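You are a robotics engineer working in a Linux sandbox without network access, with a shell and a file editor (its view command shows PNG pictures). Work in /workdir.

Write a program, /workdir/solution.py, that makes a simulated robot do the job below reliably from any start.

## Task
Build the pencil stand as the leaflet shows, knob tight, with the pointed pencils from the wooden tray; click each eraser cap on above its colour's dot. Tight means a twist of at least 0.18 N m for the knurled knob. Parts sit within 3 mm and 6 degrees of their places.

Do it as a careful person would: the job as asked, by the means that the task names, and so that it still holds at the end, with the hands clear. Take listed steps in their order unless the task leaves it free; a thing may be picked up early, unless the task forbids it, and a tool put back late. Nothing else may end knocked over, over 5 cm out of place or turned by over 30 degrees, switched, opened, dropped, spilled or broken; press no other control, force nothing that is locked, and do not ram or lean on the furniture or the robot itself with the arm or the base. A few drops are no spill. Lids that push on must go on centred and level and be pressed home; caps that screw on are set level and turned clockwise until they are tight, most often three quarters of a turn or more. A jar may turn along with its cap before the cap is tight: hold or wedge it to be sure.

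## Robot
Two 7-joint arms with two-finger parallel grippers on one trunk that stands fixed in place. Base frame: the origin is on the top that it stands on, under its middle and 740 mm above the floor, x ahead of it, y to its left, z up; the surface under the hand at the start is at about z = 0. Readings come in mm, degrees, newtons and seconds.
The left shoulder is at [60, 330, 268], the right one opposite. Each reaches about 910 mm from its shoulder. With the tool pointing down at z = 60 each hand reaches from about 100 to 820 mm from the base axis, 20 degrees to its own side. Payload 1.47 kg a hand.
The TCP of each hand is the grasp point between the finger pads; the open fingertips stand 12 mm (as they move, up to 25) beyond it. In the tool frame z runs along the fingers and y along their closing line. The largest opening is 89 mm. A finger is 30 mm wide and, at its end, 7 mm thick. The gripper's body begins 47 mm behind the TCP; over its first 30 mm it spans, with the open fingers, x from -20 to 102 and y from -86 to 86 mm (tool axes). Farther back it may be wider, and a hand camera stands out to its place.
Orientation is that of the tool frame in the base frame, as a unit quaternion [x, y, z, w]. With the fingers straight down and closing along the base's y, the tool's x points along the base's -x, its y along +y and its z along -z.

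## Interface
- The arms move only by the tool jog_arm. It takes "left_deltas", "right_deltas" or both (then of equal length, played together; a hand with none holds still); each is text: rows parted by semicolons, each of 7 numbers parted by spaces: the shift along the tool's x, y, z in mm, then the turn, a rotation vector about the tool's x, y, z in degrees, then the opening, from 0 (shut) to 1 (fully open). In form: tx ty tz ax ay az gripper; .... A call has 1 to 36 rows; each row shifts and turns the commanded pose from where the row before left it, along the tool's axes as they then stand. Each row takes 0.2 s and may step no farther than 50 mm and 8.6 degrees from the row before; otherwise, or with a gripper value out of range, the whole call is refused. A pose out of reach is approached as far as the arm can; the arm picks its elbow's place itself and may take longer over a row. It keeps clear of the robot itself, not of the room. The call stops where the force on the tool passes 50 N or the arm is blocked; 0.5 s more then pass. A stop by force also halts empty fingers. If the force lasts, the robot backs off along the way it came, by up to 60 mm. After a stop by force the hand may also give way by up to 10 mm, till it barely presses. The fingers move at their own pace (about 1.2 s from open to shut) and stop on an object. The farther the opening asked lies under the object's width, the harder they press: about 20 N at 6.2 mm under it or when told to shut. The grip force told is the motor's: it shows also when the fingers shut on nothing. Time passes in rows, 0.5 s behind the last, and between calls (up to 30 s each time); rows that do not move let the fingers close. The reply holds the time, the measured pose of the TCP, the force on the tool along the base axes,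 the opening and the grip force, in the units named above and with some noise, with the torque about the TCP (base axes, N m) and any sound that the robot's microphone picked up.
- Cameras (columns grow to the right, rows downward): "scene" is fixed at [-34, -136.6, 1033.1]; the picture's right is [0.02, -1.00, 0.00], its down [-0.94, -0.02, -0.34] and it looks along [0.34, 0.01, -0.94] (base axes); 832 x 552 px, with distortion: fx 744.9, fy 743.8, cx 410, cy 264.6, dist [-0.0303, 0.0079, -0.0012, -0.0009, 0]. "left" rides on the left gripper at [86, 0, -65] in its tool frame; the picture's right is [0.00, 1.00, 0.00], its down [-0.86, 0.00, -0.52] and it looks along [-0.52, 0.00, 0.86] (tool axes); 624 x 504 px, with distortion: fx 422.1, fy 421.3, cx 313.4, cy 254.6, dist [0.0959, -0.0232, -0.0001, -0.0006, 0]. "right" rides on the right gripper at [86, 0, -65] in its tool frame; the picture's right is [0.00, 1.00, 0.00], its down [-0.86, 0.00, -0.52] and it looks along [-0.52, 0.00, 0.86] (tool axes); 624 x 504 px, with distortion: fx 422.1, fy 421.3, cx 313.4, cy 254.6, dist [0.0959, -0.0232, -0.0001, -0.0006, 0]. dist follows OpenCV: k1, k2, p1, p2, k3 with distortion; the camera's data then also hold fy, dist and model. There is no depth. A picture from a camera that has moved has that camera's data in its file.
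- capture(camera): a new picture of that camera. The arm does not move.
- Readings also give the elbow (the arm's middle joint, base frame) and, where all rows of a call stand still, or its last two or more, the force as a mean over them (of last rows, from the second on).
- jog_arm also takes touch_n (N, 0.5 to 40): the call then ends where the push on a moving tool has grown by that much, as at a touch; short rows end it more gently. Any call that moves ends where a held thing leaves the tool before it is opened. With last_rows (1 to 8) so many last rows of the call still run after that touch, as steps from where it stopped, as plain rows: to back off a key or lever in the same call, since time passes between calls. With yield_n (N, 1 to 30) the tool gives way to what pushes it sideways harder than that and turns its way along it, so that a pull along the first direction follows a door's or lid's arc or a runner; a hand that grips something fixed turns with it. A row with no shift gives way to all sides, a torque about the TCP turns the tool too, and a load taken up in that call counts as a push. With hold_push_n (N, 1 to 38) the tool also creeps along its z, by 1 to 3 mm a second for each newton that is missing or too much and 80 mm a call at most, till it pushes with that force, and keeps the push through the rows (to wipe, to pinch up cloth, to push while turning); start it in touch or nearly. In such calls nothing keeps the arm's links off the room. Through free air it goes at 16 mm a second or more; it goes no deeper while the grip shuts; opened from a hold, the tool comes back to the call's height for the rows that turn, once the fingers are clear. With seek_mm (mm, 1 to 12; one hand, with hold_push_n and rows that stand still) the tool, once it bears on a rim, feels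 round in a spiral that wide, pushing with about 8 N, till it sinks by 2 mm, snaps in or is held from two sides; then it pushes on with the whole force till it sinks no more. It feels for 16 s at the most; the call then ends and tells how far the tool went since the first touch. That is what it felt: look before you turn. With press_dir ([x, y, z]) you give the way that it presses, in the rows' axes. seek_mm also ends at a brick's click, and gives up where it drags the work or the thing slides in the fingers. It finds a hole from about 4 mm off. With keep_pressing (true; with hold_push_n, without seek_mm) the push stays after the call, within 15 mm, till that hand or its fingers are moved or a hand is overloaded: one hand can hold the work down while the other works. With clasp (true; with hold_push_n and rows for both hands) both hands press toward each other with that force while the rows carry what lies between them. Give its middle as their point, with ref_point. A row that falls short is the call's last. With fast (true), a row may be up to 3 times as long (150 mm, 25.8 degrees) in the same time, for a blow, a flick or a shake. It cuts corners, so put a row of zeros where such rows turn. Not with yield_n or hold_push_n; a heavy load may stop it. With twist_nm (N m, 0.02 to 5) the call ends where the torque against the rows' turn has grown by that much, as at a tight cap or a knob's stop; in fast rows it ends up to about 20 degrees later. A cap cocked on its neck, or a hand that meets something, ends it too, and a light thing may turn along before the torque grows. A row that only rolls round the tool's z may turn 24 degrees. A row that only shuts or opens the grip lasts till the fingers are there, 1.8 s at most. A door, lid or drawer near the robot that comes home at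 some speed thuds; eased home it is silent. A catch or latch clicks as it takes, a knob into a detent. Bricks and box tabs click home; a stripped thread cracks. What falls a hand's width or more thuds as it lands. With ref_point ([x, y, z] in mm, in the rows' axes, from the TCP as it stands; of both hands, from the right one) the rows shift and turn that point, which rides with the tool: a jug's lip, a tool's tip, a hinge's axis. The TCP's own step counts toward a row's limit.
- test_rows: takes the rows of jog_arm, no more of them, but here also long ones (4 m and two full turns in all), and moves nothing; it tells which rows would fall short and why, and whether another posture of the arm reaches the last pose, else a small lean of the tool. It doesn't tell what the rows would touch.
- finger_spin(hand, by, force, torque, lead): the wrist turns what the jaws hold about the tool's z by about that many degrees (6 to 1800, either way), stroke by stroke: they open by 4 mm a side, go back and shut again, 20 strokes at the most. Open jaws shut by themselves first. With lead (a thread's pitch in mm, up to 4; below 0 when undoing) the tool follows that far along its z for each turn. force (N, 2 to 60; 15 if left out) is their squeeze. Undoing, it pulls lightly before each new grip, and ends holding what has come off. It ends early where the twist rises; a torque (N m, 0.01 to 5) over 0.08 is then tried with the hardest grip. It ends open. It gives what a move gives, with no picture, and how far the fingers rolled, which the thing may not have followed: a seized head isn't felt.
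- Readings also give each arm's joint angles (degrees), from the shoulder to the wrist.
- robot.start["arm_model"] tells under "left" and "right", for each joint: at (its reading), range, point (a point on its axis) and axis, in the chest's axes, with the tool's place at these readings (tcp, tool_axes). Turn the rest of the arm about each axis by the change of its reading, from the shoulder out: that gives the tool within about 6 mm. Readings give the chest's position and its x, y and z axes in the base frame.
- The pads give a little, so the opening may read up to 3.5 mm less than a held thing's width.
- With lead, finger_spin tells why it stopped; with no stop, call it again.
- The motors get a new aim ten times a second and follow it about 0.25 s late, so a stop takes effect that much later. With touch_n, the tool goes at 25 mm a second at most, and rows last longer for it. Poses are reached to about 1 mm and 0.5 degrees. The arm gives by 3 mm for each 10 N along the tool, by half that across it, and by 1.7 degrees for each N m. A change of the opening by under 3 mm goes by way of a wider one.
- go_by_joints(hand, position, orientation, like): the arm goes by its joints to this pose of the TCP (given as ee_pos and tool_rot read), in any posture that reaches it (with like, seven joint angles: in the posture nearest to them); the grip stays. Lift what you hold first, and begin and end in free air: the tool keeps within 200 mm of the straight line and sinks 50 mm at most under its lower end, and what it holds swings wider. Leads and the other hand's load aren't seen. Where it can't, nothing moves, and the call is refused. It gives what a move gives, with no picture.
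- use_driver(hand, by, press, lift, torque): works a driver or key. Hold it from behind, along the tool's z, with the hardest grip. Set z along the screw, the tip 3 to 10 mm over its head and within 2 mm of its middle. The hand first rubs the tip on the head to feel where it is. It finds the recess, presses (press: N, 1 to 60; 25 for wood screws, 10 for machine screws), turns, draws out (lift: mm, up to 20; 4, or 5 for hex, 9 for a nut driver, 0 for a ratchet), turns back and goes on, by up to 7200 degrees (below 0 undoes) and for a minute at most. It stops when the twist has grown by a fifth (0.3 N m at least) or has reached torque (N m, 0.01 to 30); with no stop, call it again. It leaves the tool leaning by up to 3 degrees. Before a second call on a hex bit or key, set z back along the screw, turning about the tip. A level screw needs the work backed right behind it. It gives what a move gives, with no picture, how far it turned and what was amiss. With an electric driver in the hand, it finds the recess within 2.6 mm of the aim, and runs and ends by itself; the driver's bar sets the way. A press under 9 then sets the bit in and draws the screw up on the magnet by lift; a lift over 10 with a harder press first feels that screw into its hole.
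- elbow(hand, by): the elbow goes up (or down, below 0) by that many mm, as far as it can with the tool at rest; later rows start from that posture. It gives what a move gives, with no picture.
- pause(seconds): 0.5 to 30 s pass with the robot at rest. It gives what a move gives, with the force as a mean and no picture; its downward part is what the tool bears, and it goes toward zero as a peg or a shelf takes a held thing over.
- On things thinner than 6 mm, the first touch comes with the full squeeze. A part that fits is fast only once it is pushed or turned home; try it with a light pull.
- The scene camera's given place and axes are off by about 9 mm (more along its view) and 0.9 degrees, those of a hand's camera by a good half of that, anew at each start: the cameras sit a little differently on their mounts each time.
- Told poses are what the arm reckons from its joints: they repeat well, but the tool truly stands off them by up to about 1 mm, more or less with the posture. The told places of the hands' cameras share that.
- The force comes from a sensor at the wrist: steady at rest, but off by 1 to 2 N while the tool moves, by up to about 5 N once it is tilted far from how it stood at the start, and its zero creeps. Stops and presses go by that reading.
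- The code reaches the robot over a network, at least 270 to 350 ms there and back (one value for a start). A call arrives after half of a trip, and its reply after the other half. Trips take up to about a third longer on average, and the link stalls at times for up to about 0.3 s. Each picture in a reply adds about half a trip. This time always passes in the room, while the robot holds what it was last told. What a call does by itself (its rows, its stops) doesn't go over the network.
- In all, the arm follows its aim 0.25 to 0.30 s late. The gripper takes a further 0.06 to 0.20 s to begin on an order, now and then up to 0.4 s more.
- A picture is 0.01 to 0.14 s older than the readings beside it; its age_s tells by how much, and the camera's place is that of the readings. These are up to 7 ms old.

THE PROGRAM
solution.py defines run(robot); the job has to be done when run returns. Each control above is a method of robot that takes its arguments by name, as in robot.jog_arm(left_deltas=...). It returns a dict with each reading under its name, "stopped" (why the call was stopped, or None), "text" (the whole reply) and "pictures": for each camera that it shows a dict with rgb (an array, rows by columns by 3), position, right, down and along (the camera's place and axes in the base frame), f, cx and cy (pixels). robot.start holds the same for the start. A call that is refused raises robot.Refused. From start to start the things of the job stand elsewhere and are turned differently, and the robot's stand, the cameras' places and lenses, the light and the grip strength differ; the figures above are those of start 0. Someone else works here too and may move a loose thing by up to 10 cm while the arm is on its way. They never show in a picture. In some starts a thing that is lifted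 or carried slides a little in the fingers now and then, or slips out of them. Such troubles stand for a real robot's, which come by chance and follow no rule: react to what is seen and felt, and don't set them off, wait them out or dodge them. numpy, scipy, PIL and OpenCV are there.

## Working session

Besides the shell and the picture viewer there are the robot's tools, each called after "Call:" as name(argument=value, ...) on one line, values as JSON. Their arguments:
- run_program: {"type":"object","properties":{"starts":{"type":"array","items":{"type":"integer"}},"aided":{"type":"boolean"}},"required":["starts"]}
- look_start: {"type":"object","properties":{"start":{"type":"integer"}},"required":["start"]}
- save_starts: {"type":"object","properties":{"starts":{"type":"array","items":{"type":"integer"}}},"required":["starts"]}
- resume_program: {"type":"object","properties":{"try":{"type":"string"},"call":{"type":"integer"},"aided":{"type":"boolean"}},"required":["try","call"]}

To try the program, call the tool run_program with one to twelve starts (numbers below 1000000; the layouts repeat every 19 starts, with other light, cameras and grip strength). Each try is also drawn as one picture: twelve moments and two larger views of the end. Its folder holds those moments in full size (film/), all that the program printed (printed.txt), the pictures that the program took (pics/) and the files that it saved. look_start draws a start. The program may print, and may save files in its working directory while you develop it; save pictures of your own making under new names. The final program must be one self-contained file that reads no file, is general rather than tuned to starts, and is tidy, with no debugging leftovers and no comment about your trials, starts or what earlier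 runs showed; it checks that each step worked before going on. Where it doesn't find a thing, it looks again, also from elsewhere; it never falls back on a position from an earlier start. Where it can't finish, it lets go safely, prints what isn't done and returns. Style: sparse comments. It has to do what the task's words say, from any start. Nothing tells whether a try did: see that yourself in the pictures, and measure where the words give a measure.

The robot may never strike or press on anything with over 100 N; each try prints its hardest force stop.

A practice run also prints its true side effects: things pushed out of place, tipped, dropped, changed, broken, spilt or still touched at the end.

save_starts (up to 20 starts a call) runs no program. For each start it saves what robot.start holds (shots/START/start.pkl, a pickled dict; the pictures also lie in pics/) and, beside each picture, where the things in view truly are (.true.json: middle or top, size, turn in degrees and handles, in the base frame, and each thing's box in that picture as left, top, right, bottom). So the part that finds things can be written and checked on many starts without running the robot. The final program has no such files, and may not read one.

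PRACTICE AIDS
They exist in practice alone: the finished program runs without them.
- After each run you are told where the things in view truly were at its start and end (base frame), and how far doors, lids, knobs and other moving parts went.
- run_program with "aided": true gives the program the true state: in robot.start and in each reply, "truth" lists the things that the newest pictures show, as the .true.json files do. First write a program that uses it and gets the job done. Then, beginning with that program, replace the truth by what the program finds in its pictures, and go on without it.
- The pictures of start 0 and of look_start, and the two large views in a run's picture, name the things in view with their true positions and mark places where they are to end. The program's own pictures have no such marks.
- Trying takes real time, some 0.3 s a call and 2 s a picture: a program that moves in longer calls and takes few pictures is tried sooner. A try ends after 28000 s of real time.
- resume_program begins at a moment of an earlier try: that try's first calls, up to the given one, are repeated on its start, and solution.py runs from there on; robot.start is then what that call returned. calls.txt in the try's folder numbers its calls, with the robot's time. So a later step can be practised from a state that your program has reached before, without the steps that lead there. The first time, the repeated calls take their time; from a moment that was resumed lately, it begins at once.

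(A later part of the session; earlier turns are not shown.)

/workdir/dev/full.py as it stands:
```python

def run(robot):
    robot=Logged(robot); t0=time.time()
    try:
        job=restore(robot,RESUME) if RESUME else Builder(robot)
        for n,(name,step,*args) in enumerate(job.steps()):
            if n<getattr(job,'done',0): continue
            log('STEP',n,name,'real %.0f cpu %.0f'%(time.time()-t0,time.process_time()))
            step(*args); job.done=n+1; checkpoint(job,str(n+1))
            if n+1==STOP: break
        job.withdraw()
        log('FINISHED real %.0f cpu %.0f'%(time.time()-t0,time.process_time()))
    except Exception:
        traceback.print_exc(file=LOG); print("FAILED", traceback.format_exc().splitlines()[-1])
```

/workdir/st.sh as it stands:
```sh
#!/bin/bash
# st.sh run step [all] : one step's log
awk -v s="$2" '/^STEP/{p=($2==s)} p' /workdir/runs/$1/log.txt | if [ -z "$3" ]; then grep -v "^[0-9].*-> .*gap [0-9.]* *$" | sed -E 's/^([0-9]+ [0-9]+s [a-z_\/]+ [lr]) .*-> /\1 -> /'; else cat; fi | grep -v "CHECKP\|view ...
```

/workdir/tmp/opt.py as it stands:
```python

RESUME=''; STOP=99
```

Call:
run_program(starts=[21,29,35,22,25,39,43,46,49,55], aided=true)

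```text
start 21: the program ran to its end; ended at 1275 s after 610 calls; force stops 0; side effects: none; picture: runs/026_start21/film.png
truly, at the start (base frame, mm): socket disc middle [285.0, 270.0, 14.0], turned -90.0 degrees; brass spacer middle [454.0, -17.0, 13.0], turned -111.0 degrees; guide disc middle [324.0, 418.0, 13.0], turned -166.0 degrees; top collar middle [594.0, 411.0, 10.0], turned -92.0 degrees; pointed pencil middle [267.0, -32.0, 35.0], turned 169.0 degrees; pointed pencil middle [263.0, -64.0, 35.0], turned -11.0 degrees; pointed pencil middle [250.0, -127.0, 35.0], turned 169.0 degrees; pointed pencil middle [242.0, -158.0, 35.0], turned 169.0 degrees; pointed pencil middle [232.0, -221.0, 34.0], turned -11.0 degrees; pointed pencil middle [222.0, -251.0, 35.0], turned 169.0 degrees; knurled knob middle [397.0, -21.0, 13.0], turned 92.0 degrees; small sign middle [141.0, 110.0, 20.0], turned 171.0 degrees; eraser cap middle [422.0, 168.0, 13.0], turned 79.0 degrees; eraser cap middle [507.0, 397.0, 13.0], turned -58.0 degrees; eraser cap middle [481.0, 167.0, 13.0], turned -174.0 degrees; eraser cap middle [101.0, 424.0, 13.0], turned 102.0 degrees
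truly, at the end (base frame, mm): socket disc middle [320.0, 105.0, 28.0], turned -30.0 degrees; pointed pencil middle [319.0, 149.0, 113.0], turned 60.0 degrees; eraser cap middle [454.0, 409.0, 6.0], turned -100.0 degrees; peg strip middle [443.0, 324.0, 9.0], turned -68.0 degrees; grooved tip middle [375.0, 565.0, 15.0], turned -90.0 degrees; lens hood middle [445.0, 640.0, 7.0], turned -90.0 degrees; grooved tip middle [375.0, 620.0, 15.0], turned -90.0 degrees; gripper finger middle [281.0, 545.0, 26.0], turned -90.0 degrees; gripper finger middle [281.0, 600.0, 26.0], turned -90.0 degrees; knurled nut middle [150.0, -800.0, 143.0], turned -90.0 degrees; leaflet middle [646.0, 112.0, 133.0], turned -92.0 degrees; wrist camera middle [445.0, 705.0, 16.0], turned -90.0 degrees; knurled nut middle [150.0, -880.0, 143.0], turned -90.0 degrees; sharpener top middle [150.0, -840.0, 130.0], turned -90.0 degrees; thumb nut middle [380.0, 710.0, 12.0], turned -90.0 degrees; ring gear middle [150.0, -840.0, 113.0], turned -90.0 degrees
FAILED <run_path>.Trouble: no hand can take the pink cap

start 29: the program ran to its end; ended at 1526 s after 749 calls; force stops 0; side effects: none; picture: runs/026_start29/film.png
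truly, at the start (base frame, mm): socket disc middle [290.0, 61.0, 14.0], turned -89.0 degrees; brass spacer middle [482.0, -96.0, 13.0], turned 153.0 degrees; top collar middle [564.0, 222.0, 10.0], turned 84.0 degrees; pointed pencil middle [266.0, -294.0, 35.0], turned -161.0 degrees; pointed pencil middle [279.0, -324.0, 35.0], turned 19.0 degrees; pointed pencil middle [299.0, -384.0, 35.0], turned -161.0 degrees; pointed pencil middle [308.0, -415.0, 35.0], turned -161.0 degrees; pointed pencil middle [331.0, -475.0, 34.0], turned 19.0 degrees; pointed pencil middle [338.0, -506.0, 35.0], turned -161.0 degrees; knurled knob middle [355.0, 170.0, 13.0], turned 102.0 degrees; small sign middle [560.0, 328.0, 20.0], turned 102.0 degrees; eraser cap middle [429.0, -158.0, 13.0], turned 116.0 degrees; eraser cap middle [285.0, 156.0, 13.0], turned -168.0 degrees; eraser cap middle [546.0, 146.0, 13.0], turned -75.0 degrees; eraser cap middle [360.0, -221.0, 13.0], turned 170.0 degrees; eraser cap middle [386.0, 17.0, 13.0], turned -15.0 degrees
truly, at the end (base frame, mm): socket disc middle [320.0, -95.0, 28.0], turned -90.0 degrees; guide disc middle [320.0, -95.0, 81.0], turned -90.0 degrees; top collar middle [320.0, -95.0, 104.0], turned 40.0 degrees; pointed pencil middle [356.0, -72.0, 113.0], turned 165.0 degrees; pointed pencil middle [320.0, -50.0, 113.0], turned -75.0 degrees; pointed pencil middle [357.0, -116.0, 113.0], turned 149.0 degrees; pointed pencil middle [321.0, -138.0, 113.0], turned 120.0 degrees; pointed pencil middle [282.0, -72.0, 113.0], turned -61.0 degrees; pointed pencil middle [280.0, -118.0, 113.0], turned -150.0 degrees; knurled knob middle [320.0, -95.0, 126.0], turned 51.0 degrees; small sign middle [320.0, -95.0, 150.0], turned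 90.0 degrees; eraser cap middle [322.0, -137.0, 210.0], turned 66.0 degrees; eraser cap middle [356.0, -115.0, 210.0], turned 91.0 degrees; eraser cap middle [355.0, -70.0, 210.0], turned -89.0 degrees; eraser cap middle [321.0, -49.0, 210.0], turned 93.0 degrees; eraser cap middle [283.0, -69.0, 210.0], turned 5.0 degrees

start 35: the program ran to its end; ended at 1279 s after 630 calls; force stops 0; side effects: none; picture: runs/026_start35/film.png
truly, at the start (base frame, mm): socket disc middle [307.0, -42.0, 14.0], turned -90.0 degrees; brass spacer middle [414.0, -54.0, 13.0], turned 155.0 degrees; guide disc middle [178.0, 138.0, 13.0], turned -67.0 degrees; top collar middle [659.0, 58.0, 10.0], turned 155.0 degrees; pointed pencil middle [282.0, -362.0, 35.0], turned -171.0 degrees; pointed pencil middle [289.0, -394.0, 35.0], turned 9.0 degrees; pointed pencil middle [299.0, -457.0, 35.0], turned -171.0 degrees; pointed pencil middle [303.0, -489.0, 35.0], turned -171.0 degrees; pointed pencil middle [315.0, -551.0, 34.0], turned 9.0 degrees; pointed pencil middle [316.0, -584.0, 35.0], turned -171.0 degrees; knurled knob middle [461.0, 203.0, 13.0], turned -84.0 degrees; small sign middle [339.0, 128.0, 20.0], turned 71.0 degrees; eraser cap middle [551.0, 29.0, 13.0], turned 17.0 degrees; eraser cap middle [399.0, 79.0, 13.0], turned 35.0 degrees; eraser cap middle [513.0, -298.0, 13.0], turned 45.0 degrees; eraser cap middle [161.0, -179.0, 13.0], turned -145.0 degrees
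truly, at the end (base frame, mm): socket disc middle [320.0, -195.0, 28.0], turned -90.0 degrees; guide disc middle [320.0, -195.0, 81.0], turned -90.0 degrees; top collar middle [320.0, -195.0, 104.0], turned 50.0 degrees; pointed pencil middle [281.0, -218.0, 113.0], turned 89.0 degrees; pointed pencil middle [282.0, -171.0, 113.0], turned -67.0 degrees; pointed pencil middle [322.0, -239.0, 113.0], turned 120.0 degrees; pointed pencil middle [359.0, -172.0, 113.0], turned 135.0 degrees; pointed pencil middle [360.0, -217.0, 113.0], turned 120.0 degrees; pointed pencil middle [321.0, -150.0, 113.0], turned -135.0 degrees; knurled knob middle [320.0, -195.0, 126.0], turned -146.0 degrees; small sign middle [320.0, -195.0, 150.0], turned 90.0 degrees; eraser cap middle [324.0, -239.0, 210.0], turned -91.0 degrees; eraser cap middle [362.0, -216.0, 210.0], turned -89.0 degrees; eraser cap middle [359.0, -170.0, 210.0], turned 90.0 degrees; eraser cap middle [322.0, -149.0, 210.0], turned -89.0 degrees; eraser cap middle [282.0, -169.0, 210.0], turned -95.0 degrees

start 22: the program ran to its end; ended at 1422 s after 685 calls; force stops 0; side effects: none; picture: runs/026_start22/film.png
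truly, at the start (base frame, mm): socket disc middle [292.0, 375.0, 14.0], turned 177.0 degrees; brass spacer middle [284.0, 282.0, 13.0], turned 16.0 degrees; top collar middle [507.0, 497.0, 10.0], turned 122.0 degrees; pointed pencil middle [346.0, -29.0, 35.0], turned 164.0 degrees; pointed pencil middle [340.0, -60.0, 35.0], turned -16.0 degrees; pointed pencil middle [321.0, -121.0, 35.0], turned 164.0 degrees; pointed pencil middle [311.0, -152.0, 35.0], turned 164.0 degrees; pointed pencil middle [295.0, -214.0, 34.0], turned -16.0 degrees; pointed pencil middle [283.0, -243.0, 35.0], turned 164.0 degrees; knurled knob middle [583.0, 420.0, 13.0], turned 160.0 degrees; small sign middle [247.0, 520.0, 20.0], turned 103.0 degrees; eraser cap middle [315.0, 511.0, 13.0], turned 56.0 degrees; eraser cap middle [456.0, 325.0, 13.0], turned 49.0 degrees; eraser cap middle [384.0, 395.0, 13.0], turned -109.0 degrees; eraser cap middle [527.0, 453.0, 13.0], turned -83.0 degrees; eraser cap middle [452.0, 227.0, 13.0], turned -139.0 degrees
truly, at the end (base frame, mm): socket disc middle [270.0, 155.0, 28.0], turned 150.0 degrees; guide disc middle [270.0, 155.0, 81.0], turned -30.0 degrees; top collar middle [270.0, 155.0, 104.0], turned 106.0 degrees; pointed pencil middle [269.0, 198.0, 113.0], turned 165.0 degrees; pointed pencil middle [307.0, 177.0, 113.0], turned 163.0 degrees; pointed pencil middle [232.0, 179.0, 113.0], turned 119.0 degrees; pointed pencil middle [268.0, 111.0, 113.0], turned 120.0 degrees; pointed pencil middle [231.0, 135.0, 113.0], turned 118.0 degrees; pointed pencil middle [307.0, 133.0, 113.0], turned 165.0 degrees; knurled knob middle [270.0, 155.0, 126.0], turned 7.0 degrees; small sign middle [270.0, 155.0, 150.0], turned -90.0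 degrees; eraser cap middle [266.0, 111.0, 210.0], turned 89.0 degrees; eraser cap middle [306.0, 133.0, 210.0], turned -91.0 degrees; eraser cap middle [304.0, 178.0, 210.0], turned -91.0 degrees; eraser cap middle [268.0, 196.0, 210.0], turned -88.0 degrees; eraser cap middle [231.0, 180.0, 210.0], turned 91.0 degrees

start 25: the program ran to its end; ended at 1249 s after 594 calls; force stops 0; side effects: none; picture: runs/026_start25/film.png
truly, at the start (base frame, mm): socket disc middle [223.0, 276.0, 14.0], turned -159.0 degrees; brass spacer middle [484.0, 111.0, 13.0], turned -161.0 degrees; guide disc middle [186.0, 439.0, 13.0], turned 113.0 degrees; top collar middle [351.0, 259.0, 10.0], turned 145.0 degrees; pointed pencil middle [331.0, -44.0, 35.0], turned 174.0 degrees; pointed pencil middle [330.0, -76.0, 35.0], turned -6.0 degrees; pointed pencil middle [323.0, -140.0, 35.0], turned 174.0 degrees; pointed pencil middle [319.0, -171.0, 35.0], turned 174.0 degrees; pointed pencil middle [314.0, -235.0, 34.0], turned -6.0 degrees; pointed pencil middle [307.0, -267.0, 35.0], turned 174.0 degrees; knurled knob middle [396.0, 317.0, 13.0], turned -105.0 degrees; small sign middle [463.0, 494.0, 20.0], turned -28.0 degrees; eraser cap middle [564.0, 329.0, 13.0], turned -105.0 degrees; eraser cap middle [411.0, 426.0, 13.0], turned 162.0 degrees; eraser cap middle [606.0, 331.0, 13.0], turned 29.0 degrees; eraser cap middle [429.0, 25.0, 13.0], turned -73.0 degrees
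truly, at the end (base frame, mm): socket disc middle [320.0, 106.0, 28.0], turned -89.0 degrees; brass spacer middle [320.0, 105.0, 55.0], turned -146.0 degrees; guide disc middle [320.0, 105.0, 81.0], turned 30.0 degrees; top collar middle [320.0, 105.0, 104.0], turned 145.0 degrees; pointed pencil middle [320.0, 60.0, 113.0], turned -76.0 degrees; pointed pencil middle [282.0, 125.0, 113.0], turned 104.0 degrees; pointed pencil middle [282.0, 84.0, 113.0], turned 30.0 degrees; pointed pencil middle [358.0, 82.0, 113.0], turned 165.0 degrees; pointed pencil middle [321.0, 149.0, 113.0], turned 14.0 degrees; pointed pencil middle [360.0, 127.0, 113.0], turned 164.0 degrees; knurled knob middle [320.0, 105.0, 126.0], turned -165.0 degrees; small sign middle [320.0, 105.0, 150.0], turned -90.0 degrees; eraser cap middle [321.0, 58.0, 210.0], turned -90.0 degrees; eraser cap middle [358.0, 81.0, 210.0], turned 91.0 degrees; eraser cap middle [362.0, 127.0, 210.0], turned -89.0 degrees; eraser cap middle [323.0, 149.0, 210.0], turned -90.0 degrees

start 39: the program ran to its end; ended at 1252 s after 590 calls; force stops 0; side effects: none; picture: runs/026_start39/film.png
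truly, at the start (base frame, mm): socket disc middle [199.0, -188.0, 14.0], turned -85.0 degrees; brass spacer middle [268.0, -38.0, 13.0], turned 79.0 degrees; guide disc middle [39.0, -147.0, 13.0], turned 23.0 degrees; top collar middle [429.0, -321.0, 10.0], turned 108.0 degrees; pointed pencil middle [288.0, -534.0, 35.0], turned 160.0 degrees; pointed pencil middle [280.0, -565.0, 35.0], turned -20.0 degrees; pointed pencil middle [258.0, -625.0, 35.0], turned 160.0 degrees; pointed pencil middle [246.0, -655.0, 35.0], turned 160.0 degrees; pointed pencil middle [227.0, -716.0, 34.0], turned -20.0 degrees; pointed pencil middle [212.0, -745.0, 35.0], turned 160.0 degrees; knurled knob middle [364.0, 62.0, 13.0], turned 65.0 degrees; small sign middle [320.0, -44.0, 20.0], turned 57.0 degrees; eraser cap middle [543.0, -145.0, 13.0], turned -70.0 degrees; eraser cap middle [552.0, -91.0, 13.0], turned 89.0 degrees; eraser cap middle [384.0, -242.0, 13.0], turned 93.0 degrees; eraser cap middle [483.0, 64.0, 13.0], turned 98.0 degrees
truly, at the end (base frame, mm): socket disc middle [270.0, -345.0, 28.0], turned -149.0 degrees; guide disc middle [270.0, -345.0, 81.0], turned -29.0 degrees; top collar middle [270.0, -345.0, 104.0], turned 109.0 degrees; pointed pencil middle [269.0, -389.0, 113.0], turned 73.0 degrees; pointed pencil middle [270.0, -301.0, 113.0], turned -75.0 degrees; pointed pencil middle [308.0, -323.0, 113.0], turned -90.0 degrees; pointed pencil middle [231.0, -369.0, 113.0], turned 60.0 degrees; pointed pencil middle [309.0, -368.0, 113.0], turned 164.0 degrees; pointed pencil middle [233.0, -324.0, 113.0], turned 149.0 degrees; knurled knob middle [270.0, -345.0, 126.0], turned -12.0 degrees; small sign middle [270.0, -345.0, 150.0],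 turned -90.0 degrees; eraser cap middle [268.0, -389.0, 210.0], turned 89.0 degrees; eraser cap middle [309.0, -370.0, 210.0], turned 90.0 degrees; eraser cap middle [309.0, -324.0, 210.0], turned 91.0 degrees; eraser cap middle [271.0, -302.0, 210.0], turned 89.0 degrees; eraser cap middle [234.0, -325.0, 210.0], turned 90.0 degrees

start 43: the program ran to its end; ended at 1317 s after 630 calls; force stops 0; side effects: none; picture: runs/026_start43/film.png
truly, at the start (base frame, mm): socket disc middle [147.0, 143.0, 14.0], turned 82.0 degrees; brass spacer middle [265.0, 115.0, 13.0], turned -177.0 degrees; guide disc middle [182.0, 369.0, 13.0], turned 179.0 degrees; top collar middle [568.0, 385.0, 10.0], turned 119.0 degrees; pointed pencil middle [213.0, -168.0, 35.0], turned -150.0 degrees; pointed pencil middle [231.0, -195.0, 35.0], turned 30.0 degrees; pointed pencil middle [262.0, -251.0, 35.0], turned -150.0 degrees; pointed pencil middle [277.0, -279.0, 35.0], turned -150.0 degrees; pointed pencil middle [311.0, -333.0, 34.0], turned 30.0 degrees; pointed pencil middle [323.0, -363.0, 35.0], turned -150.0 degrees; knurled knob middle [421.0, 165.0, 13.0], turned -10.0 degrees; small sign middle [287.0, 315.0, 20.0], turned 146.0 degrees; eraser cap middle [461.0, -130.0, 13.0], turned -139.0 degrees; eraser cap middle [543.0, 262.0, 13.0], turned 47.0 degrees; eraser cap middle [517.0, -146.0, 13.0], turned 23.0 degrees; eraser cap middle [505.0, 3.0, 13.0], turned -134.0 degrees
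truly, at the end (base frame, mm): socket disc middle [320.0, 5.0, 28.0], turned 90.0 degrees; guide disc middle [320.0, 5.0, 81.0], turned 90.0 degrees; top collar middle [320.0, 4.0, 104.0], turned 74.0 degrees; pointed pencil middle [283.0, -16.0, 113.0], turned 30.0 degrees; pointed pencil middle [359.0, 26.0, 113.0], turned 180.0 degrees; pointed pencil middle [321.0, 48.0, 113.0], turned 75.0 degrees; pointed pencil middle [358.0, -18.0, 113.0], turned 89.0 degrees; pointed pencil middle [282.0, 25.0, 113.0], turned 104.0 degrees; pointed pencil middle [321.0, -39.0, 113.0], turned 119.0 degrees; knurled knob middle [320.0, 5.0, 126.0], turned -76.0 degrees; small sign middle [320.0, 5.0, 150.0], turned 90.0 degrees; eraser cap middle [323.0, -39.0, 210.0], turned -91.0 degrees; eraser cap middle [358.0, -19.0, 210.0], turned 89.0 degrees; eraser cap middle [359.0, 25.0, 210.0], turned 90.0 degrees; eraser cap middle [322.0, 46.0, 210.0], turned -91.0 degrees; eraser cap middle [283.0, 23.0, 210.0], turned 91.0 degrees

start 46: the program ran to its end; ended at 1262 s after 603 calls; force stops 0; side effects: none; picture: runs/026_start46/film.png
truly, at the start (base frame, mm): socket disc middle [295.0, 56.0, 14.0], turned -88.0 degrees; brass spacer middle [180.0, -89.0, 13.0], turned 112.0 degrees; guide disc middle [292.0, 259.0, 13.0], turned -96.0 degrees; top collar middle [628.0, 189.0, 10.0], turned -173.0 degrees; pointed pencil middle [272.0, -250.0, 35.0], turned 171.0 degrees; pointed pencil middle [270.0, -282.0, 35.0], turned -9.0 degrees; pointed pencil middle [260.0, -345.0, 35.0], turned 171.0 degrees; pointed pencil middle [254.0, -376.0, 35.0], turned 171.0 degrees; pointed pencil middle [246.0, -440.0, 34.0], turned -9.0 degrees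; knurled knob middle [486.0, -133.0, 13.0], turned -154.0 degrees; small sign middle [132.0, 189.0, 20.0], turned 68.0 degrees; eraser cap middle [546.0, 181.0, 13.0], turned 109.0 degrees; eraser cap middle [413.0, 139.0, 13.0], turned -155.0 degrees; eraser cap middle [528.0, 287.0, 13.0], turned -127.0 degrees; eraser cap middle [436.0, -10.0, 13.0], turned 24.0 degrees; eraser cap middle [173.0, -3.0, 13.0], turned -33.0 degrees
truly, at the end (base frame, mm): socket disc middle [320.0, -95.0, 28.0], turned -90.0 degrees; guide disc middle [320.0, -95.0, 81.0], turned -150.0 degrees; top collar middle [320.0, -95.0, 104.0], turned 37.0 degrees; pointed pencil middle [360.0, -118.0, 113.0], turned 150.0 degrees; pointed pencil middle [321.0, -51.0, 113.0], turned -76.0 degrees; pointed pencil middle [359.0, -73.0, 113.0], turned 165.0 degrees; pointed pencil middle [283.0, -74.0, 113.0], turned -59.0 degrees; pointed pencil middle [321.0, -140.0, 113.0], turned 119.0 degrees; pointed pencil middle [284.0, -116.0, 113.0], turned -30.0 degrees; knurled knob middle [320.0, -95.0, 126.0], turned 162.0 degrees; small sign middle [320.0, -95.0, 150.0], turned 90.0 degrees; eraser cap middle [321.0, -141.0, 210.0], turned 91.0 degrees; eraser cap middle [361.0, -118.0, 210.0], turned -88.0 degrees; eraser cap middle [360.0, -73.0, 210.0], turned -89.0 degrees; eraser cap middle [323.0, -52.0, 210.0], turned 88.0 degrees; eraser cap middle [285.0, -76.0, 210.0], turned 92.0 degrees

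start 49: the program ran to its end; ended at 1208 s after 582 calls; force stops 0; side effects: none; picture: runs/026_start49/film.png
truly, at the start (base frame, mm): socket disc middle [217.0, 369.0, 14.0], turned -9.0 degrees; brass spacer middle [466.0, 614.0, 13.0], turned 3.0 degrees; guide disc middle [62.0, 539.0, 13.0], turned -82.0 degrees; top collar middle [595.0, 447.0, 10.0], turned 132.0 degrees; pointed pencil middle [335.0, 46.0, 35.0], turned 170.0 degrees; pointed pencil middle [331.0, 14.0, 35.0], turned -10.0 degrees; pointed pencil middle [319.0, -49.0, 35.0], turned 170.0 degrees; pointed pencil middle [312.0, -80.0, 35.0], turned 170.0 degrees; pointed pencil middle [303.0, -143.0, 34.0], turned -10.0 degrees; pointed pencil middle [293.0, -174.0, 35.0], turned 170.0 degrees; knurled knob middle [551.0, 533.0, 13.0], turned 98.0 degrees; small sign middle [408.0, 172.0, 20.0], turned 170.0 degrees; eraser cap middle [490.0, 414.0, 13.0], turned 79.0 degrees; eraser cap middle [466.0, 547.0, 13.0], turned -173.0 degrees; eraser cap middle [307.0, 452.0, 13.0], turned 56.0 degrees; eraser cap middle [143.0, 215.0, 13.0], turned 131.0 degrees
truly, at the end (base frame, mm): socket disc middle [270.0, 205.0, 28.0], turned -90.0 degrees; guide disc middle [270.0, 205.0, 81.0], turned 150.0 degrees; top collar middle [270.0, 205.0, 104.0], turned -2.0 degrees; pointed pencil middle [231.0, 184.0, 113.0], turned 120.0 degrees; pointed pencil middle [272.0, 161.0, 113.0], turned 120.0 degrees; pointed pencil middle [309.0, 185.0, 113.0], turned 166.0 degrees; pointed pencil middle [269.0, 250.0, 113.0], turned 149.0 degrees; pointed pencil middle [309.0, 228.0, 113.0], turned 151.0 degrees; pointed pencil middle [233.0, 228.0, 113.0], turned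 121.0 degrees; knurled knob middle [270.0, 205.0, 126.0], turned 15.0 degrees; small sign middle [270.0, 205.0, 150.0], turned 90.0 degrees; eraser cap middle [274.0, 161.0, 210.0], turned -88.0 degrees; eraser cap middle [310.0, 187.0, 210.0], turned 92.0 degrees; eraser cap middle [311.0, 229.0, 210.0], turned 91.0 degrees; eraser cap middle [268.0, 252.0, 210.0], turned -90.0 degrees; eraser cap middle [234.0, 230.0, 210.0], turned -89.0 degrees

start 55: the program ran to its end; ended at 1333 s after 650 calls; force stops 0; side effects: none; picture: runs/026_start55/film.png
truly, at the start (base frame, mm): socket disc middle [232.0, 107.0, 14.0], turned -90.0 degrees; brass spacer middle [364.0, 326.0, 13.0], turned 95.0 degrees; guide disc middle [101.0, 201.0, 13.0], turned -90.0 degrees; top collar middle [137.0, 63.0, 10.0], turned -168.0 degrees; pointed pencil middle [344.0, -177.0, 35.0], turned 177.0 degrees; pointed pencil middle [344.0, -209.0, 35.0], turned -3.0 degrees; pointed pencil middle [340.0, -273.0, 35.0], turned 177.0 degrees; pointed pencil middle [338.0, -304.0, 35.0], turned 177.0 degrees; pointed pencil middle [337.0, -368.0, 34.0], turned -3.0 degrees; pointed pencil middle [331.0, -400.0, 35.0], turned 177.0 degrees; knurled knob middle [336.0, 166.0, 13.0], turned -7.0 degrees; small sign middle [535.0, 197.0, 20.0], turned 77.0 degrees; eraser cap middle [20.0, 181.0, 13.0], turned 131.0 degrees; eraser cap middle [365.0, 232.0, 13.0], turned -38.0 degrees; eraser cap middle [424.0, -20.0, 13.0], turned 153.0 degrees; eraser cap middle [444.0, -69.0, 13.0], turned 144.0 degrees
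truly, at the end (base frame, mm): socket disc middle [270.0, -45.0, 28.0], turned -90.0 degrees; guide disc middle [270.0, -45.0, 81.0], turned -30.0 degrees; top collar middle [270.0, -45.0, 104.0], turned 177.0 degrees; pointed pencil middle [233.0, -66.0, 113.0], turned 15.0 degrees; pointed pencil middle [269.0, -88.0, 113.0], turned 134.0 degrees; pointed pencil middle [233.0, -23.0, 113.0], turned 30.0 degrees; pointed pencil middle [308.0, -66.0, 113.0], turned 135.0 degrees; pointed pencil middle [271.0, -1.0, 113.0], turned -75.0 degrees; pointed pencil middle [307.0, -23.0, 113.0], turned 165.0 degrees; knurled knob middle [270.0, -45.0, 126.0], turned -30.0 degrees; small sign middle [270.0, -45.0, 150.0], turned 90.0 degrees; eraser cap middle [268.0, -86.0, 210.0], turned -90.0 degrees; eraser cap middle [306.0, -64.0, 210.0], turned -90.0 degrees; eraser cap middle [306.0, -22.0, 210.0], turned -89.0 degrees; eraser cap middle [273.0, -1.0, 210.0], turned 91.0 degrees; eraser cap middle [235.0, -22.0, 210.0], turned 91.0 degrees
```

```bash
cd /workdir; python3 sm.py '026*' | cut -c1-420; W=190 ./st.sh 026_start21 19 | grep -v "^ *File\|^ *[~^]" | head -40
```

```text
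026_start21 ['1273'] [10: sunkx3] [13: sunkx5] [14: topx2] [15: topx2] [16: topx2] [17: relay PUT_DOWN topx2 inspectx2 grippedx2] [18: topx2] [19: relay inspectx3] => <run_path>.Trouble: no hand can take the pink cap
026_start22 ['1422'] [3: DROPPED SLIP PUT_DOWN inspectx3 grippedx3 surveyx1] [4: loweredx3] [6: SLIP] [10: SLIP PUT_DOWN grippedx2 sunkx5] [11: surveyx1] [14: topx2] [15: topx2] [16: topx2] [17: topx2] [18: topx2] [19: topx2] => FINISHED real 1133 cpu 95
026_start25 ['1249'] [14: topx2] [15: topx2] [16: topx2 checkx2] [17: topx2] [18: topx2] [19: topx2] => FINISHED real 1016 cpu 94
026_start29 ['1526'] [2: DROPPED thud DROPPED relay PUT_DOWN inspectx4 grippedx4 surveyx4] [10: sunkx3] [11: SLIP sunkx7] [14: topx2] [15: topx2] [16: topx2] [17: topx2] [18: topx2 inspectx3] [19: REFUSED REFUSED meet short REFUSED REFUSED meet short PUT_DOWN topx2 inspectx2 grippedx2] => FINISHED real 1221 cpu 112
026_start35 ['1278'] [8: topx2] [14: topx2] [15: topx2] [16: topx2] [17: topx2] [18: topx2] [19: PUT_DOWN topx2 inspectx2 grippedx2 checkx3] => FINISHED real 1017 cpu 88
026_start39 ['1252'] [8: SLIP] [12: SLIP surveyx1] [13: SLIP] [14: topx2 inspectx2] [15: topx2] [16: topx2] [17: topx2] [18: topx2] [19: topx2] => FINISHED real 1017 cpu 92
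026_start43 ['1317'] [3: SLIP PUT_DOWN inspectx2 grippedx2] [6: loweredx3] [9: SLIP] [11: SLIP] [13: topx2] [14: topx2] [15: topx2] [16: topx2] [17: topx2] [18: topx2] [19: topx2] => FINISHED real 1055 cpu 91
026_start46 ['1262'] [10: SLIP] [11: SLIP] [12: SLIP sunkx3] [14: topx2] [15: topx2] [16: topx2] [17: topx2] [18: topx2] [19: topx2] => FINISHED real 1037 cpu 110
026_start49 ['1207'] [6: SLIP] [13: sunkx5] [14: topx2] [15: topx2] [16: topx2] [17: topx2] [18: topx2] [19: topx2] => FINISHED real 983 cpu 89
026_start55 ['1333'] [2: inspectx3 grippedx2] [6: inspectx2] [8: SLIP] [9: SLIP] [14: topx2] [15: topx2] [16: topx2 inspectx2] [17: topx2] [18: topx2] [19: topx2] => FINISHED real 1041 cpu 92
STEP 19 pink cap real 1055 cpu 101
 # top 0.86 0.95 [0.83 -4.9 190. ] 18.13 0.44
 TRUE pencil [282.0, 81.0, 113.0] yaw 73.0 tilt 2 err [0.5 0.4 0.5]
 # sight pink cap 1 0.59 (([435.65, 419.87, 10. ]), 0.0)
 # refined pink cap [436.09 420.65 23.34] 90.3 0.0 0.9
 TRUE pink cap [318.0, 149.0, 210.0] yaw -90.0 tilt 1 err [-118.1 -271.7 186.7]
 # plan ('left', 'Seat', 6.2)
 # sight pink cap 2 0.68 (([435.97, 419.71, 10. ]), 0.0)
 # refined pink cap [435.83 419.89 23.03] 92.0 0.0 0.81
 TRUE pink cap [318.0, 149.0, 210.0] yaw -90.0 tilt 1 err [-117.8 -270.9 187. ]
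 # gripped 16.7 12.5 [0.27 -0.59 0.12]
 # sight pink cap 1 0.0 (([421.83, 427.23, 0. ]), 0.0)
 # spot pink cap 1 0.9 (([454.07, 408.33, 6.18]), 109.0)
 # sight pink cap 1 0.73 (([441.05, 412.08, 10.42]), 109.0)
 # refined pink cap [453.27 408.76 6.01] 74.67 109.0 0.86
 TRUE pink cap [318.0, 149.0, 210.0] yaw -90.0 tilt 1 err [-135.3 -259.8 204. ]
 # plan None
Traceback (most recent call last):
<run_path>.Trouble: no hand can take the pink cap
```

```bash
cd /workdir && wc -l src/*.py && cat build.sh mk.sh st.sh && ./st.sh 026_start21 19 all | tail -60
```

```text
  109 src/a_head.py
  143 src/b_arm.py
  199 src/c_hand.py
  282 src/d_view.py
  205 src/e_parts.py
  324 src/g_cell.py
  300 src/h_grip.py
  259 src/j_job.py
 1821 total
#!/bin/bash
cd /workdir; cat src/[a-z]_*.py "$@" > solution.py; python3 -m py_compile solution.py
#!/bin/bash
# mk.sh [checkpoint] [stop]
cd /workdir; printf "\nRESUME='%s'; STOP=%s\n" "$1" "${2:-99}" > tmp/opt.py; ./build.sh dev/rec.py tmp/opt.py dev/full.py
#!/bin/bash
# st.sh run step [all] : one step's log
awk -v s="$2" '/^STEP/{p=($2==s)} p' /workdir/runs/$1/log.txt | if [ -z "$3" ]; then grep -v "^[0-9].*-> .*gap [0-9.]* *$" | sed -E 's/^([0-9]+ [0-9]+s [a-z_\/]+ [lr]) .*-> /\1 -> /'; else cat; fi | grep -v "CHECKP\|view [0-9]" | sed -E 's/ +/ /g; s/\[ /[/g; s/array//g' | cut -c1-${W:-170}
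STEP 19 pink cap real 1055 cpu 101
 # top 0.86 0.95 [0.83 -4.9 190. ] 18.13 0.44
 TRUE pencil [282.0, 81.0, 113.0] yaw 73.0 tilt 2 err [0.5 0.4 0.5]
590 1236s inspect/set_fingers l {2x[0 0 0 0 0 0 1]} -> [281.8, 125.2, 269.1] F [-0.5, -0.1, -0.3] Tz -0.02 gap 88.9 
591 1238s go/swing l [401.5, 106.9, 282.1] [25, -20, 2, 131, 15, 61, 25] -> [401.6, 106.7, 282.0] F [-0.5, -0.2, -0.1] Tz 0.0 gap 88.9 
592 1241s go/swing l [443.3, 441.5, 108.7] [-20, 2, 0, 136, 12, 50, 47] -> [444.0, 440.9, 109.4] F [-0.1, 0.4, -0.8] Tz -0.01 gap 88.9 
 # sight pink cap 1 0.59 (([435.65, 419.87, 10. ]), 0.0)
 # refined pink cap [436.09 420.65 23.34] 90.3 0.0 0.9
 TRUE pink cap [318.0, 149.0, 210.0] yaw -90.0 tilt 1 err [-118.1 -271.7 186.7]
 # plan ('left', 'Seat', 6.2)
595 1246s approach/set_fingers l {2x[0 0 0 0 0 0 0.31]} -> [443.5, 441.5, 109.0] F [-1.0, 0.4, -0.3] Tz 0.01 gap 27.5 
596 1248s go/swing l [436.1, 420.7, 95.5] [-14, -3, 0, 145, 0, 38, -13] -> [436.0, 420.4, 95.2] F [-0.4, 0.2, -0.2] Tz -0.02 gap 27.5 
 # sight pink cap 2 0.68 (([435.97, 419.71, 10. ]), 0.0)
 # refined pink cap [435.83 419.89 23.03] 92.0 0.0 0.81
 TRUE pink cap [318.0, 149.0, 210.0] yaw -90.0 tilt 1 err [-117.8 -270.9 187. ]
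599 1253s grip/slide l {2x[-0.14 0.38 14.16 0 0 -0.85 0.31]} -> [436.0, 419.8, 67.0] F [-0.5, 0.6, -0.3] Tz -0.02 gap 27.5 
600 1256s grip/slide l {10x[0 0 3 0 0 0 0.31], touch_n: 5} -> [436.2, 419.3, 37.5] F [-0.3, 0.4, 0.2] Tz -0.02 gap 27.5 
601 1262s grip/set_fingers l {2x[0 0 0 0 0 0 0]} -> [436.1, 419.3, 37.3] F [-0.3, 0.5, -0.9] Tz -0.01 gap 16.7 
 # gripped 16.7 12.5 [0.27 -0.59 0.12]
602 1263s grip/set_fingers l {2x[0 0 0 0 0 0 0.31]} -> [436.1, 419.3, 37.3] F [-0.6, 0.7, -0.2] Tz -0.02 gap 27.5 
603 1265s grip/slide l {3x[0 0 -19.33 0 0 0 0.31]} -> [435.4, 419.7, 95.2] F [-0.8, 0.5, -0.4] Tz -0.02 gap 27.5 
604 1267s inspect/set_fingers l {2x[0 0 0 0 0 0 1]} -> [435.5, 419.6, 94.9] F [-0.7, 0.7, -0.3] Tz -0.02 gap 88.9 
605 1268s go/swing l [458.5, 426.0, 108.8] [-14, 6, 0, 129, 0, 56, 1] -> [458.2, 426.4, 109.1] F [-0.7, 0.2, -0.3] Tz -0.02 gap 88.9 
 # sight pink cap 1 0.0 (([421.83, 427.23, 0. ]), 0.0)
 # spot pink cap 1 0.9 (([454.07, 408.33, 6.18]), 109.0)
608 1273s go/swing l [496.1, 397.1, 83.7] [-5, 24, 0, 110, -9, 71, -15] -> [495.7, 396.8, 83.8] F [-0.2, 0.3, -0.2] Tz 0.0 gap 88.9 
 # sight pink cap 1 0.73 (([441.05, 412.08, 10.42]), 109.0)
 # refined pink cap [453.27 408.76 6.01] 74.67 109.0 0.86
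 TRUE pink cap [318.0, 149.0, 210.0] yaw -90.0 tilt 1 err [-135.3 -259.8 204. ]
 # plan None
Traceback (most recent call last):
 File "solution.py", line 1904, in run
 step(*args); job.done=n+1; checkpoint(job,str(n+1))
 ~~~~^^^^^^^
 File "solution.py", line 1782, in click_cap
 self.mount(kind, Seat(self, place, spins, CAP_DEPTH, [f"{kind.tone} pencil"], 12.0 * (spins % 180 != 0)), insert)
 ~~~~~~~~~~^^^^^^^^^^^^^^^^^^^^^^^^^^^^^^^^^^^^^^^^^^^^^^^^^^^^^^^^^^^^^^^^^^^^^^^^^^^^^^^^^^^^^^^^^^^^^^^^^^^^^^^
 File "solution.py", line 1584, in mount
 plan = self.take(kind, seat)
 File "solution.py", line 1520, in take
 plan, pose = self.approach(kind, seat)
 ~~~~~~~~~~~~~^^^^^^^^^^^^
 File "solution.py", line 1460, in approach
 raise Trouble(f"no hand can take the {kind.name}")
<run_path>.Trouble: no hand can take the pink cap
```

```bash
cd /workdir && cat src/j_job.py
```

```text
# ---------------------------------------------------------------- the job

PECKS = np.vstack([np.zeros(3), ring(1.3, 0, count=6)[[0, 3, 1, 4, 2, 5]], ring(2.4, 0, count=9, first=20)])
GUIDE_TOP, PENCIL_FOOT, CAP_DEPTH = 80.0, 17.5, 11.6
TIGHT = 0.27


class Builder(Picker):
    """The leaflet's steps."""

    def __init__(self, robot):
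        super().__init__(robot)
        self.holes = {}

    def mount(self, kind, seat, insert):
        """Takes the part to its seat and inserts it, till a picture shows it there."""
        for _ in range(6):
            plan = None
            try:
                plan = self.take(kind, seat)
                hand = plan.hand
                with suppress(Blocked):
                    for _ in range(1 if kind is PENCIL else 2):
                        hand.go((plan.goal * hand.held.inverse()).raised(seat.rise))
                        view, hand.snapped = hand.look(), False
                        if not self.steady(view) or insert(plan, view):
                            break
                        hand.slide((plan.goal * hand.held.inverse()).raised(seat.rise))
                if hand.holding:
                    self.put_down(hand)
                    continue
            except Dropped:
                hand = next(hand for hand in self.hands if hand.holding)
                hand.holding = None
                note("DROPPED", hand.now.p, hand.part().p)
                hand.set_fingers(hand.grip_gap + 8)
                hand.slide(hand.aim.raised(30))
            last = kind.middle(hand.part())
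            if plan and np.linalg.norm((last - plan.goal.p)[:2]) < 30 and self.confirm(hand, kind, plan.goal):
                return
            self.lose(kind, last)
            self.traces[kind] = last
        raise Trouble(f"the {kind.name} doesn't go on")

    def lower(self, hand, goal, entry, home, force):
        """Lowers the held part till it snaps in or touches less than home above its goal; off a rim it tries beside."""
        tool = goal * hand.held.inverse()
        hand.slide(tool.raised(entry + 4))
        tool.p += at_height(goal.p - hand.part().p, 0)
        height = entry + 1
        for attempt, offset in enumerate(PECKS):
            aside = Pose(tool.p + offset, tool.axes)
            hand.slide(aside.raised(height + 3))
            untouched = hand.slide(aside.raised(-5), step=3 if height > 20 else 2, touch_n=force)
            height = hand.part().p[2] - goal.p[2]
            if home < height < entry - 20:
                hand.press(8, 6.0)
                height = hand.part().p[2] - goal.p[2]
            note("lowered", offset, hand.part().p - goal.p, untouched, hand.snapped)
            if hand.snapped or height < home + min(0.4 * attempt, 1.2):
                return hand.snapped or not untouched
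            hand.slide(hand.aim.raised(3))
        return False

    def feed(self, hand, goal):
        """Feeds the held pencil through the guide disc and tells whether it ends at the depth of its socket.

        It may hang askew, so the hole is also felt for on both sides; circling with the point in the hole centres it.
        """
        def sink(aside):
            untouched = hand.slide(Pose(tool.p + aside - 8 * UP, tool.axes), step=3, touch_n=2.5)
            note("sunk", aside, hand.part().p - goal.p, untouched)
            return np.nan if untouched else hand.part().p[2] - goal.p[2]

        tool, entry = goal * hand.held.inverse(), GUIDE_TOP - PENCIL_FOOT
        hand.slide(tool.raised(entry + 8))
        tool.p += at_height(goal.p - hand.part().p, 0)
        across = tool.axes[:, 1]
        for sway in np.outer((0, 6, -6, 12, -12), np.cross(UP, across)):
            hand.slide(Pose(tool.p + sway, tool.axes).raised(entry + 8))
            height = sink(sway)
            if not height > entry - 4:
                break
            hand.slide(hand.aim.raised(8))
        for aside in np.outer((0, 0, 1.6, -1.6, 0, 0.8, -0.8), across):
            if not 9 < height < entry - 12:
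                break
            hand.slide(Pose(tool.p + aside, tool.axes).raised(height + 1.8))
            hand.circle(5)
            height = sink(aside)
        return -2.8 < height <= 9

    def find_top(self, view, foot):
        """The middle of the eraser's top, if the picture shows that of a pencil standing at foot."""
        for score, pose in search([view], ERASER, [Pose(foot + UP * PENCIL.height)], 8):
            pose, support = fit([view], ERASER, pose, (1.5, 1.5, 0, 0, 0, 0), reaches=(3, 2))
            hue, saturation, _ = (np.median(view.at(layer, ERASER.cover(view, pose, 0.7))) for layer in view.hsv())
            note("top", score, support, pose.p - foot, hue, saturation); truth("", PENCIL, Pose((pose.p + foot) / 2 - 95 * UP))
            if score > 0.3 and support > 0.55 and 10 < hue < 25 and 0.25 < saturation < 0.85:
                return pose.p
        return None

    def shows_seated(self, view, kind, goal):
        if kind is PENCIL:
            return self.find_top(view, goal.p) is not None
        play = 2.5 if kind in CAPS else 0.7
        pose, support = fit([view], kind.shape, goal, (play, play, 2, 0, 0, 3 if kind.period else 0), reaches=(6, 3, 2))
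        colour = colouring([view], kind, pose)
        note("check", kind.name, pose.p - goal.p, wrap(pose.yaw - goal.yaw), "support", support, "colour", colour); truth("placed", kind, goal)
        return support > 0.35 and colour > 0.25 and abs(pose.p[2] - goal.p[2]) < 3

    def confirm(self, hand, kind, goal):
        """Whether the part is seen in its place, from where the hand is or else from two other sides."""
        views = [hand.look()]
        while not self.shows_seated(views[-1], kind, goal):
            if len(views) == 3:
                return False
            views.append(self.look_at(hand, goal(UP * kind.height), 190, 45, unlike=[view.tool for view in views]))
        return True

    def stack(self, kind, z):
        def insert(plan, _):
            if not self.lower(plan.hand, plan.goal, STUD_TOP - z, 7, 5):
                return False
            self.release(plan.hand, STUD_TOP + 15 - z)
            return True

        self.mount(kind, Seat(self, z * UP, np.arange(0, 360, kind.period or 15), STUD_TOP - z, ["post"]), insert)
        if kind.radius > 50:
            self.room.put("discs", self.base.p, 57, z + 14)
        self.room.put("post", self.base.p, 16, STUD_TOP)

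    def screw_knob(self):
        def insert(plan, _):
            hand = plan.hand
            if not self.lower(hand, plan.goal, 10, 9.2, 5):
                return False
            hand.holding = None
            for _ in range(5):
                hand.read(self.robot.finger_spin(hand=hand.side, by=1440, force=15, torque=TIGHT, lead=1.25))
                hand.aim, hand.opening = hand.now, hand.gap
                if "twist" in hand.stopped:
                    hand.slide(hand.aim.raised(45))
                    return True
            raise Trouble("the knob doesn't get tight")

        self.mount(KNOB, Seat(self, 114 * UP, np.arange(0, 360, 15), 10, ["post"], square=True), insert)
        self.room.put("post", self.base.p, 16, 130)
        self.room.put("pin", self.base.p, 4, 139)

    def push_sign(self):
        def insert(plan, _):
            if not self.lower(plan.hand, plan.goal, 9, 4, 6):
                return False
            plan.hand.press(8)
            self.release(plan.hand, 50)
            return True

        self.mount(SIGN, Seat(self, 130 * UP, (0, 180), 9, ["post", "pin"]), insert)
        self.room.put_box("pin", self.base.raised(85), vec(19, 3, 85))

    def measure_guide(self):
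        hand, views = self.right, []
        for _ in range(2):
            views.append(self.look_at(hand, self.base.p + GUIDE_TOP * UP, 250, 25, unlike=[view.tool for view in views]))
        pose, support = fit(views, GUIDE.shape, self.base_for(hand).raised(68), (1, 1, 0.7, 0, 0, 3), reaches=(6, 3, 2))
        guide = self.base_for(hand).inverse() * pose
        note("guide", guide.p, guide.yaw, support)
        self.holes = {colour: at_height(guide(HOLE_CIRCLE * towards(angle)), PENCIL_FOOT) for colour, angle in self.bearings.items()}

    def stand_pencil(self):
        def insert(plan, _):
            if not self.feed(plan.hand, plan.goal):
                return False
            self.release(plan.hand, 35)
            return True

        empty = [colour for colour in COLOURS if f"{colour} pencil" not in self.room.cylinders]
        colour = max(empty, key=lambda colour: np.linalg.norm(self.base(self.holes[colour]) - self.right.chain.shoulder))
        self.mount(PENCIL, Seat(self, self.holes[colour], np.arange(0, 360, 15), GUIDE_TOP - PENCIL_FOOT), insert)
        self.room.put(f"{colour} pencil", self.base(self.holes[colour]), 8, PENCIL_FOOT + PENCIL.height + 2)

    def check_pencil(self, colour):
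        """Stands a pencil at the dot again if none is seen there and a loose one is found."""
        hand = min(self.hands, key=lambda hand: hand.parked)
        foot = self.base_for(hand)(self.holes[colour])
        try:
            if self.confirm(hand, PENCIL, Pose(foot)):
                return
            self.lose(PENCIL, foot)
            self.traces[PENCIL] = foot
            self.locate(PENCIL)
        except Trouble:
            return
        self.room.drop(f"{colour} pencil")
        self.stand_pencil()

    def click_cap(self, kind):
        def insert(plan, view):
            hand = plan.hand
            foot, hover = self.base_for(hand)(self.holes[kind.tone]), hand.aim
            top = self.find_top(view, foot)
            for rise in (15, -12):
                if top is None:
                    hand.slide(hover.raised(rise))
                    top = self.find_top(hand.look(), foot)
            if top is not None:
                plan.goal = Pose(top - CAP_DEPTH * UP, plan.goal.axes)
            if not self.lower(hand, plan.goal, CAP_DEPTH, 4, 6):
                return False
            if not hand.snapped:
                hand.press(11)
            self.release(hand, 45)
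            return True

        self.check_pencil(kind.tone)
        place, spins = self.holes[kind.tone] + UP * (PENCIL.height - CAP_DEPTH), np.arange(0, 360, 15)
        self.mount(kind, Seat(self, place, spins, CAP_DEPTH, [f"{kind.tone} pencil"], 12.0 * (spins % 180 != 0)), insert)
        self.room.put(f"{kind.tone} pencil", self.base(place), 11, place[2] + kind.height + 2)

    def steps(self):
        """Each step's name, with the function and the arguments that do it."""
        stacked = (SOCKET, BASE_TOP), (SPACER, 42.0), (GUIDE, 68.0), (COLLAR, 94.0)
        return [("finding the kit", self.explore),
                *[(kind.name, self.stack, kind, z) for kind, z in stacked],
                ("knob", self.screw_knob), ("sign", self.push_sign), ("finding the holes", self.measure_guide),
                *[(f"pencil {number}", self.stand_pencil) for number in range(1, 7)],
                *[(kind.name, self.click_cap, kind) for kind in CAPS]]

    def withdraw(self):
        """Sets down what is still held and takes the hands away."""
        for hand in self.hands:
            with suppress(Trouble):
                if hand.holding:
                    self.put_down(hand)
            with suppress(Trouble):
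                if hand.holding:
                    hand.slide(hand.aim.raised(-hand.now.p[2]), step=4, touch_n=3)
                    self.release(hand, HOVER)
            hand.holding = None
        for hand in self.hands:
            with suppress(Trouble):
                self.park(hand)


def run(robot):
    job = Builder(robot)
    steps = job.steps()
    for done, (_, step, *arguments) in enumerate(steps):
        try:
            step(*arguments)
        except (Trouble, robot.Refused) as trouble:
            print(f"Stopped: {trouble}. Not done: {', '.join(name for name, *_ in steps[done:])}.")
            break
    else:
        print("The pencil stand is built.")
    job.withdraw()
```

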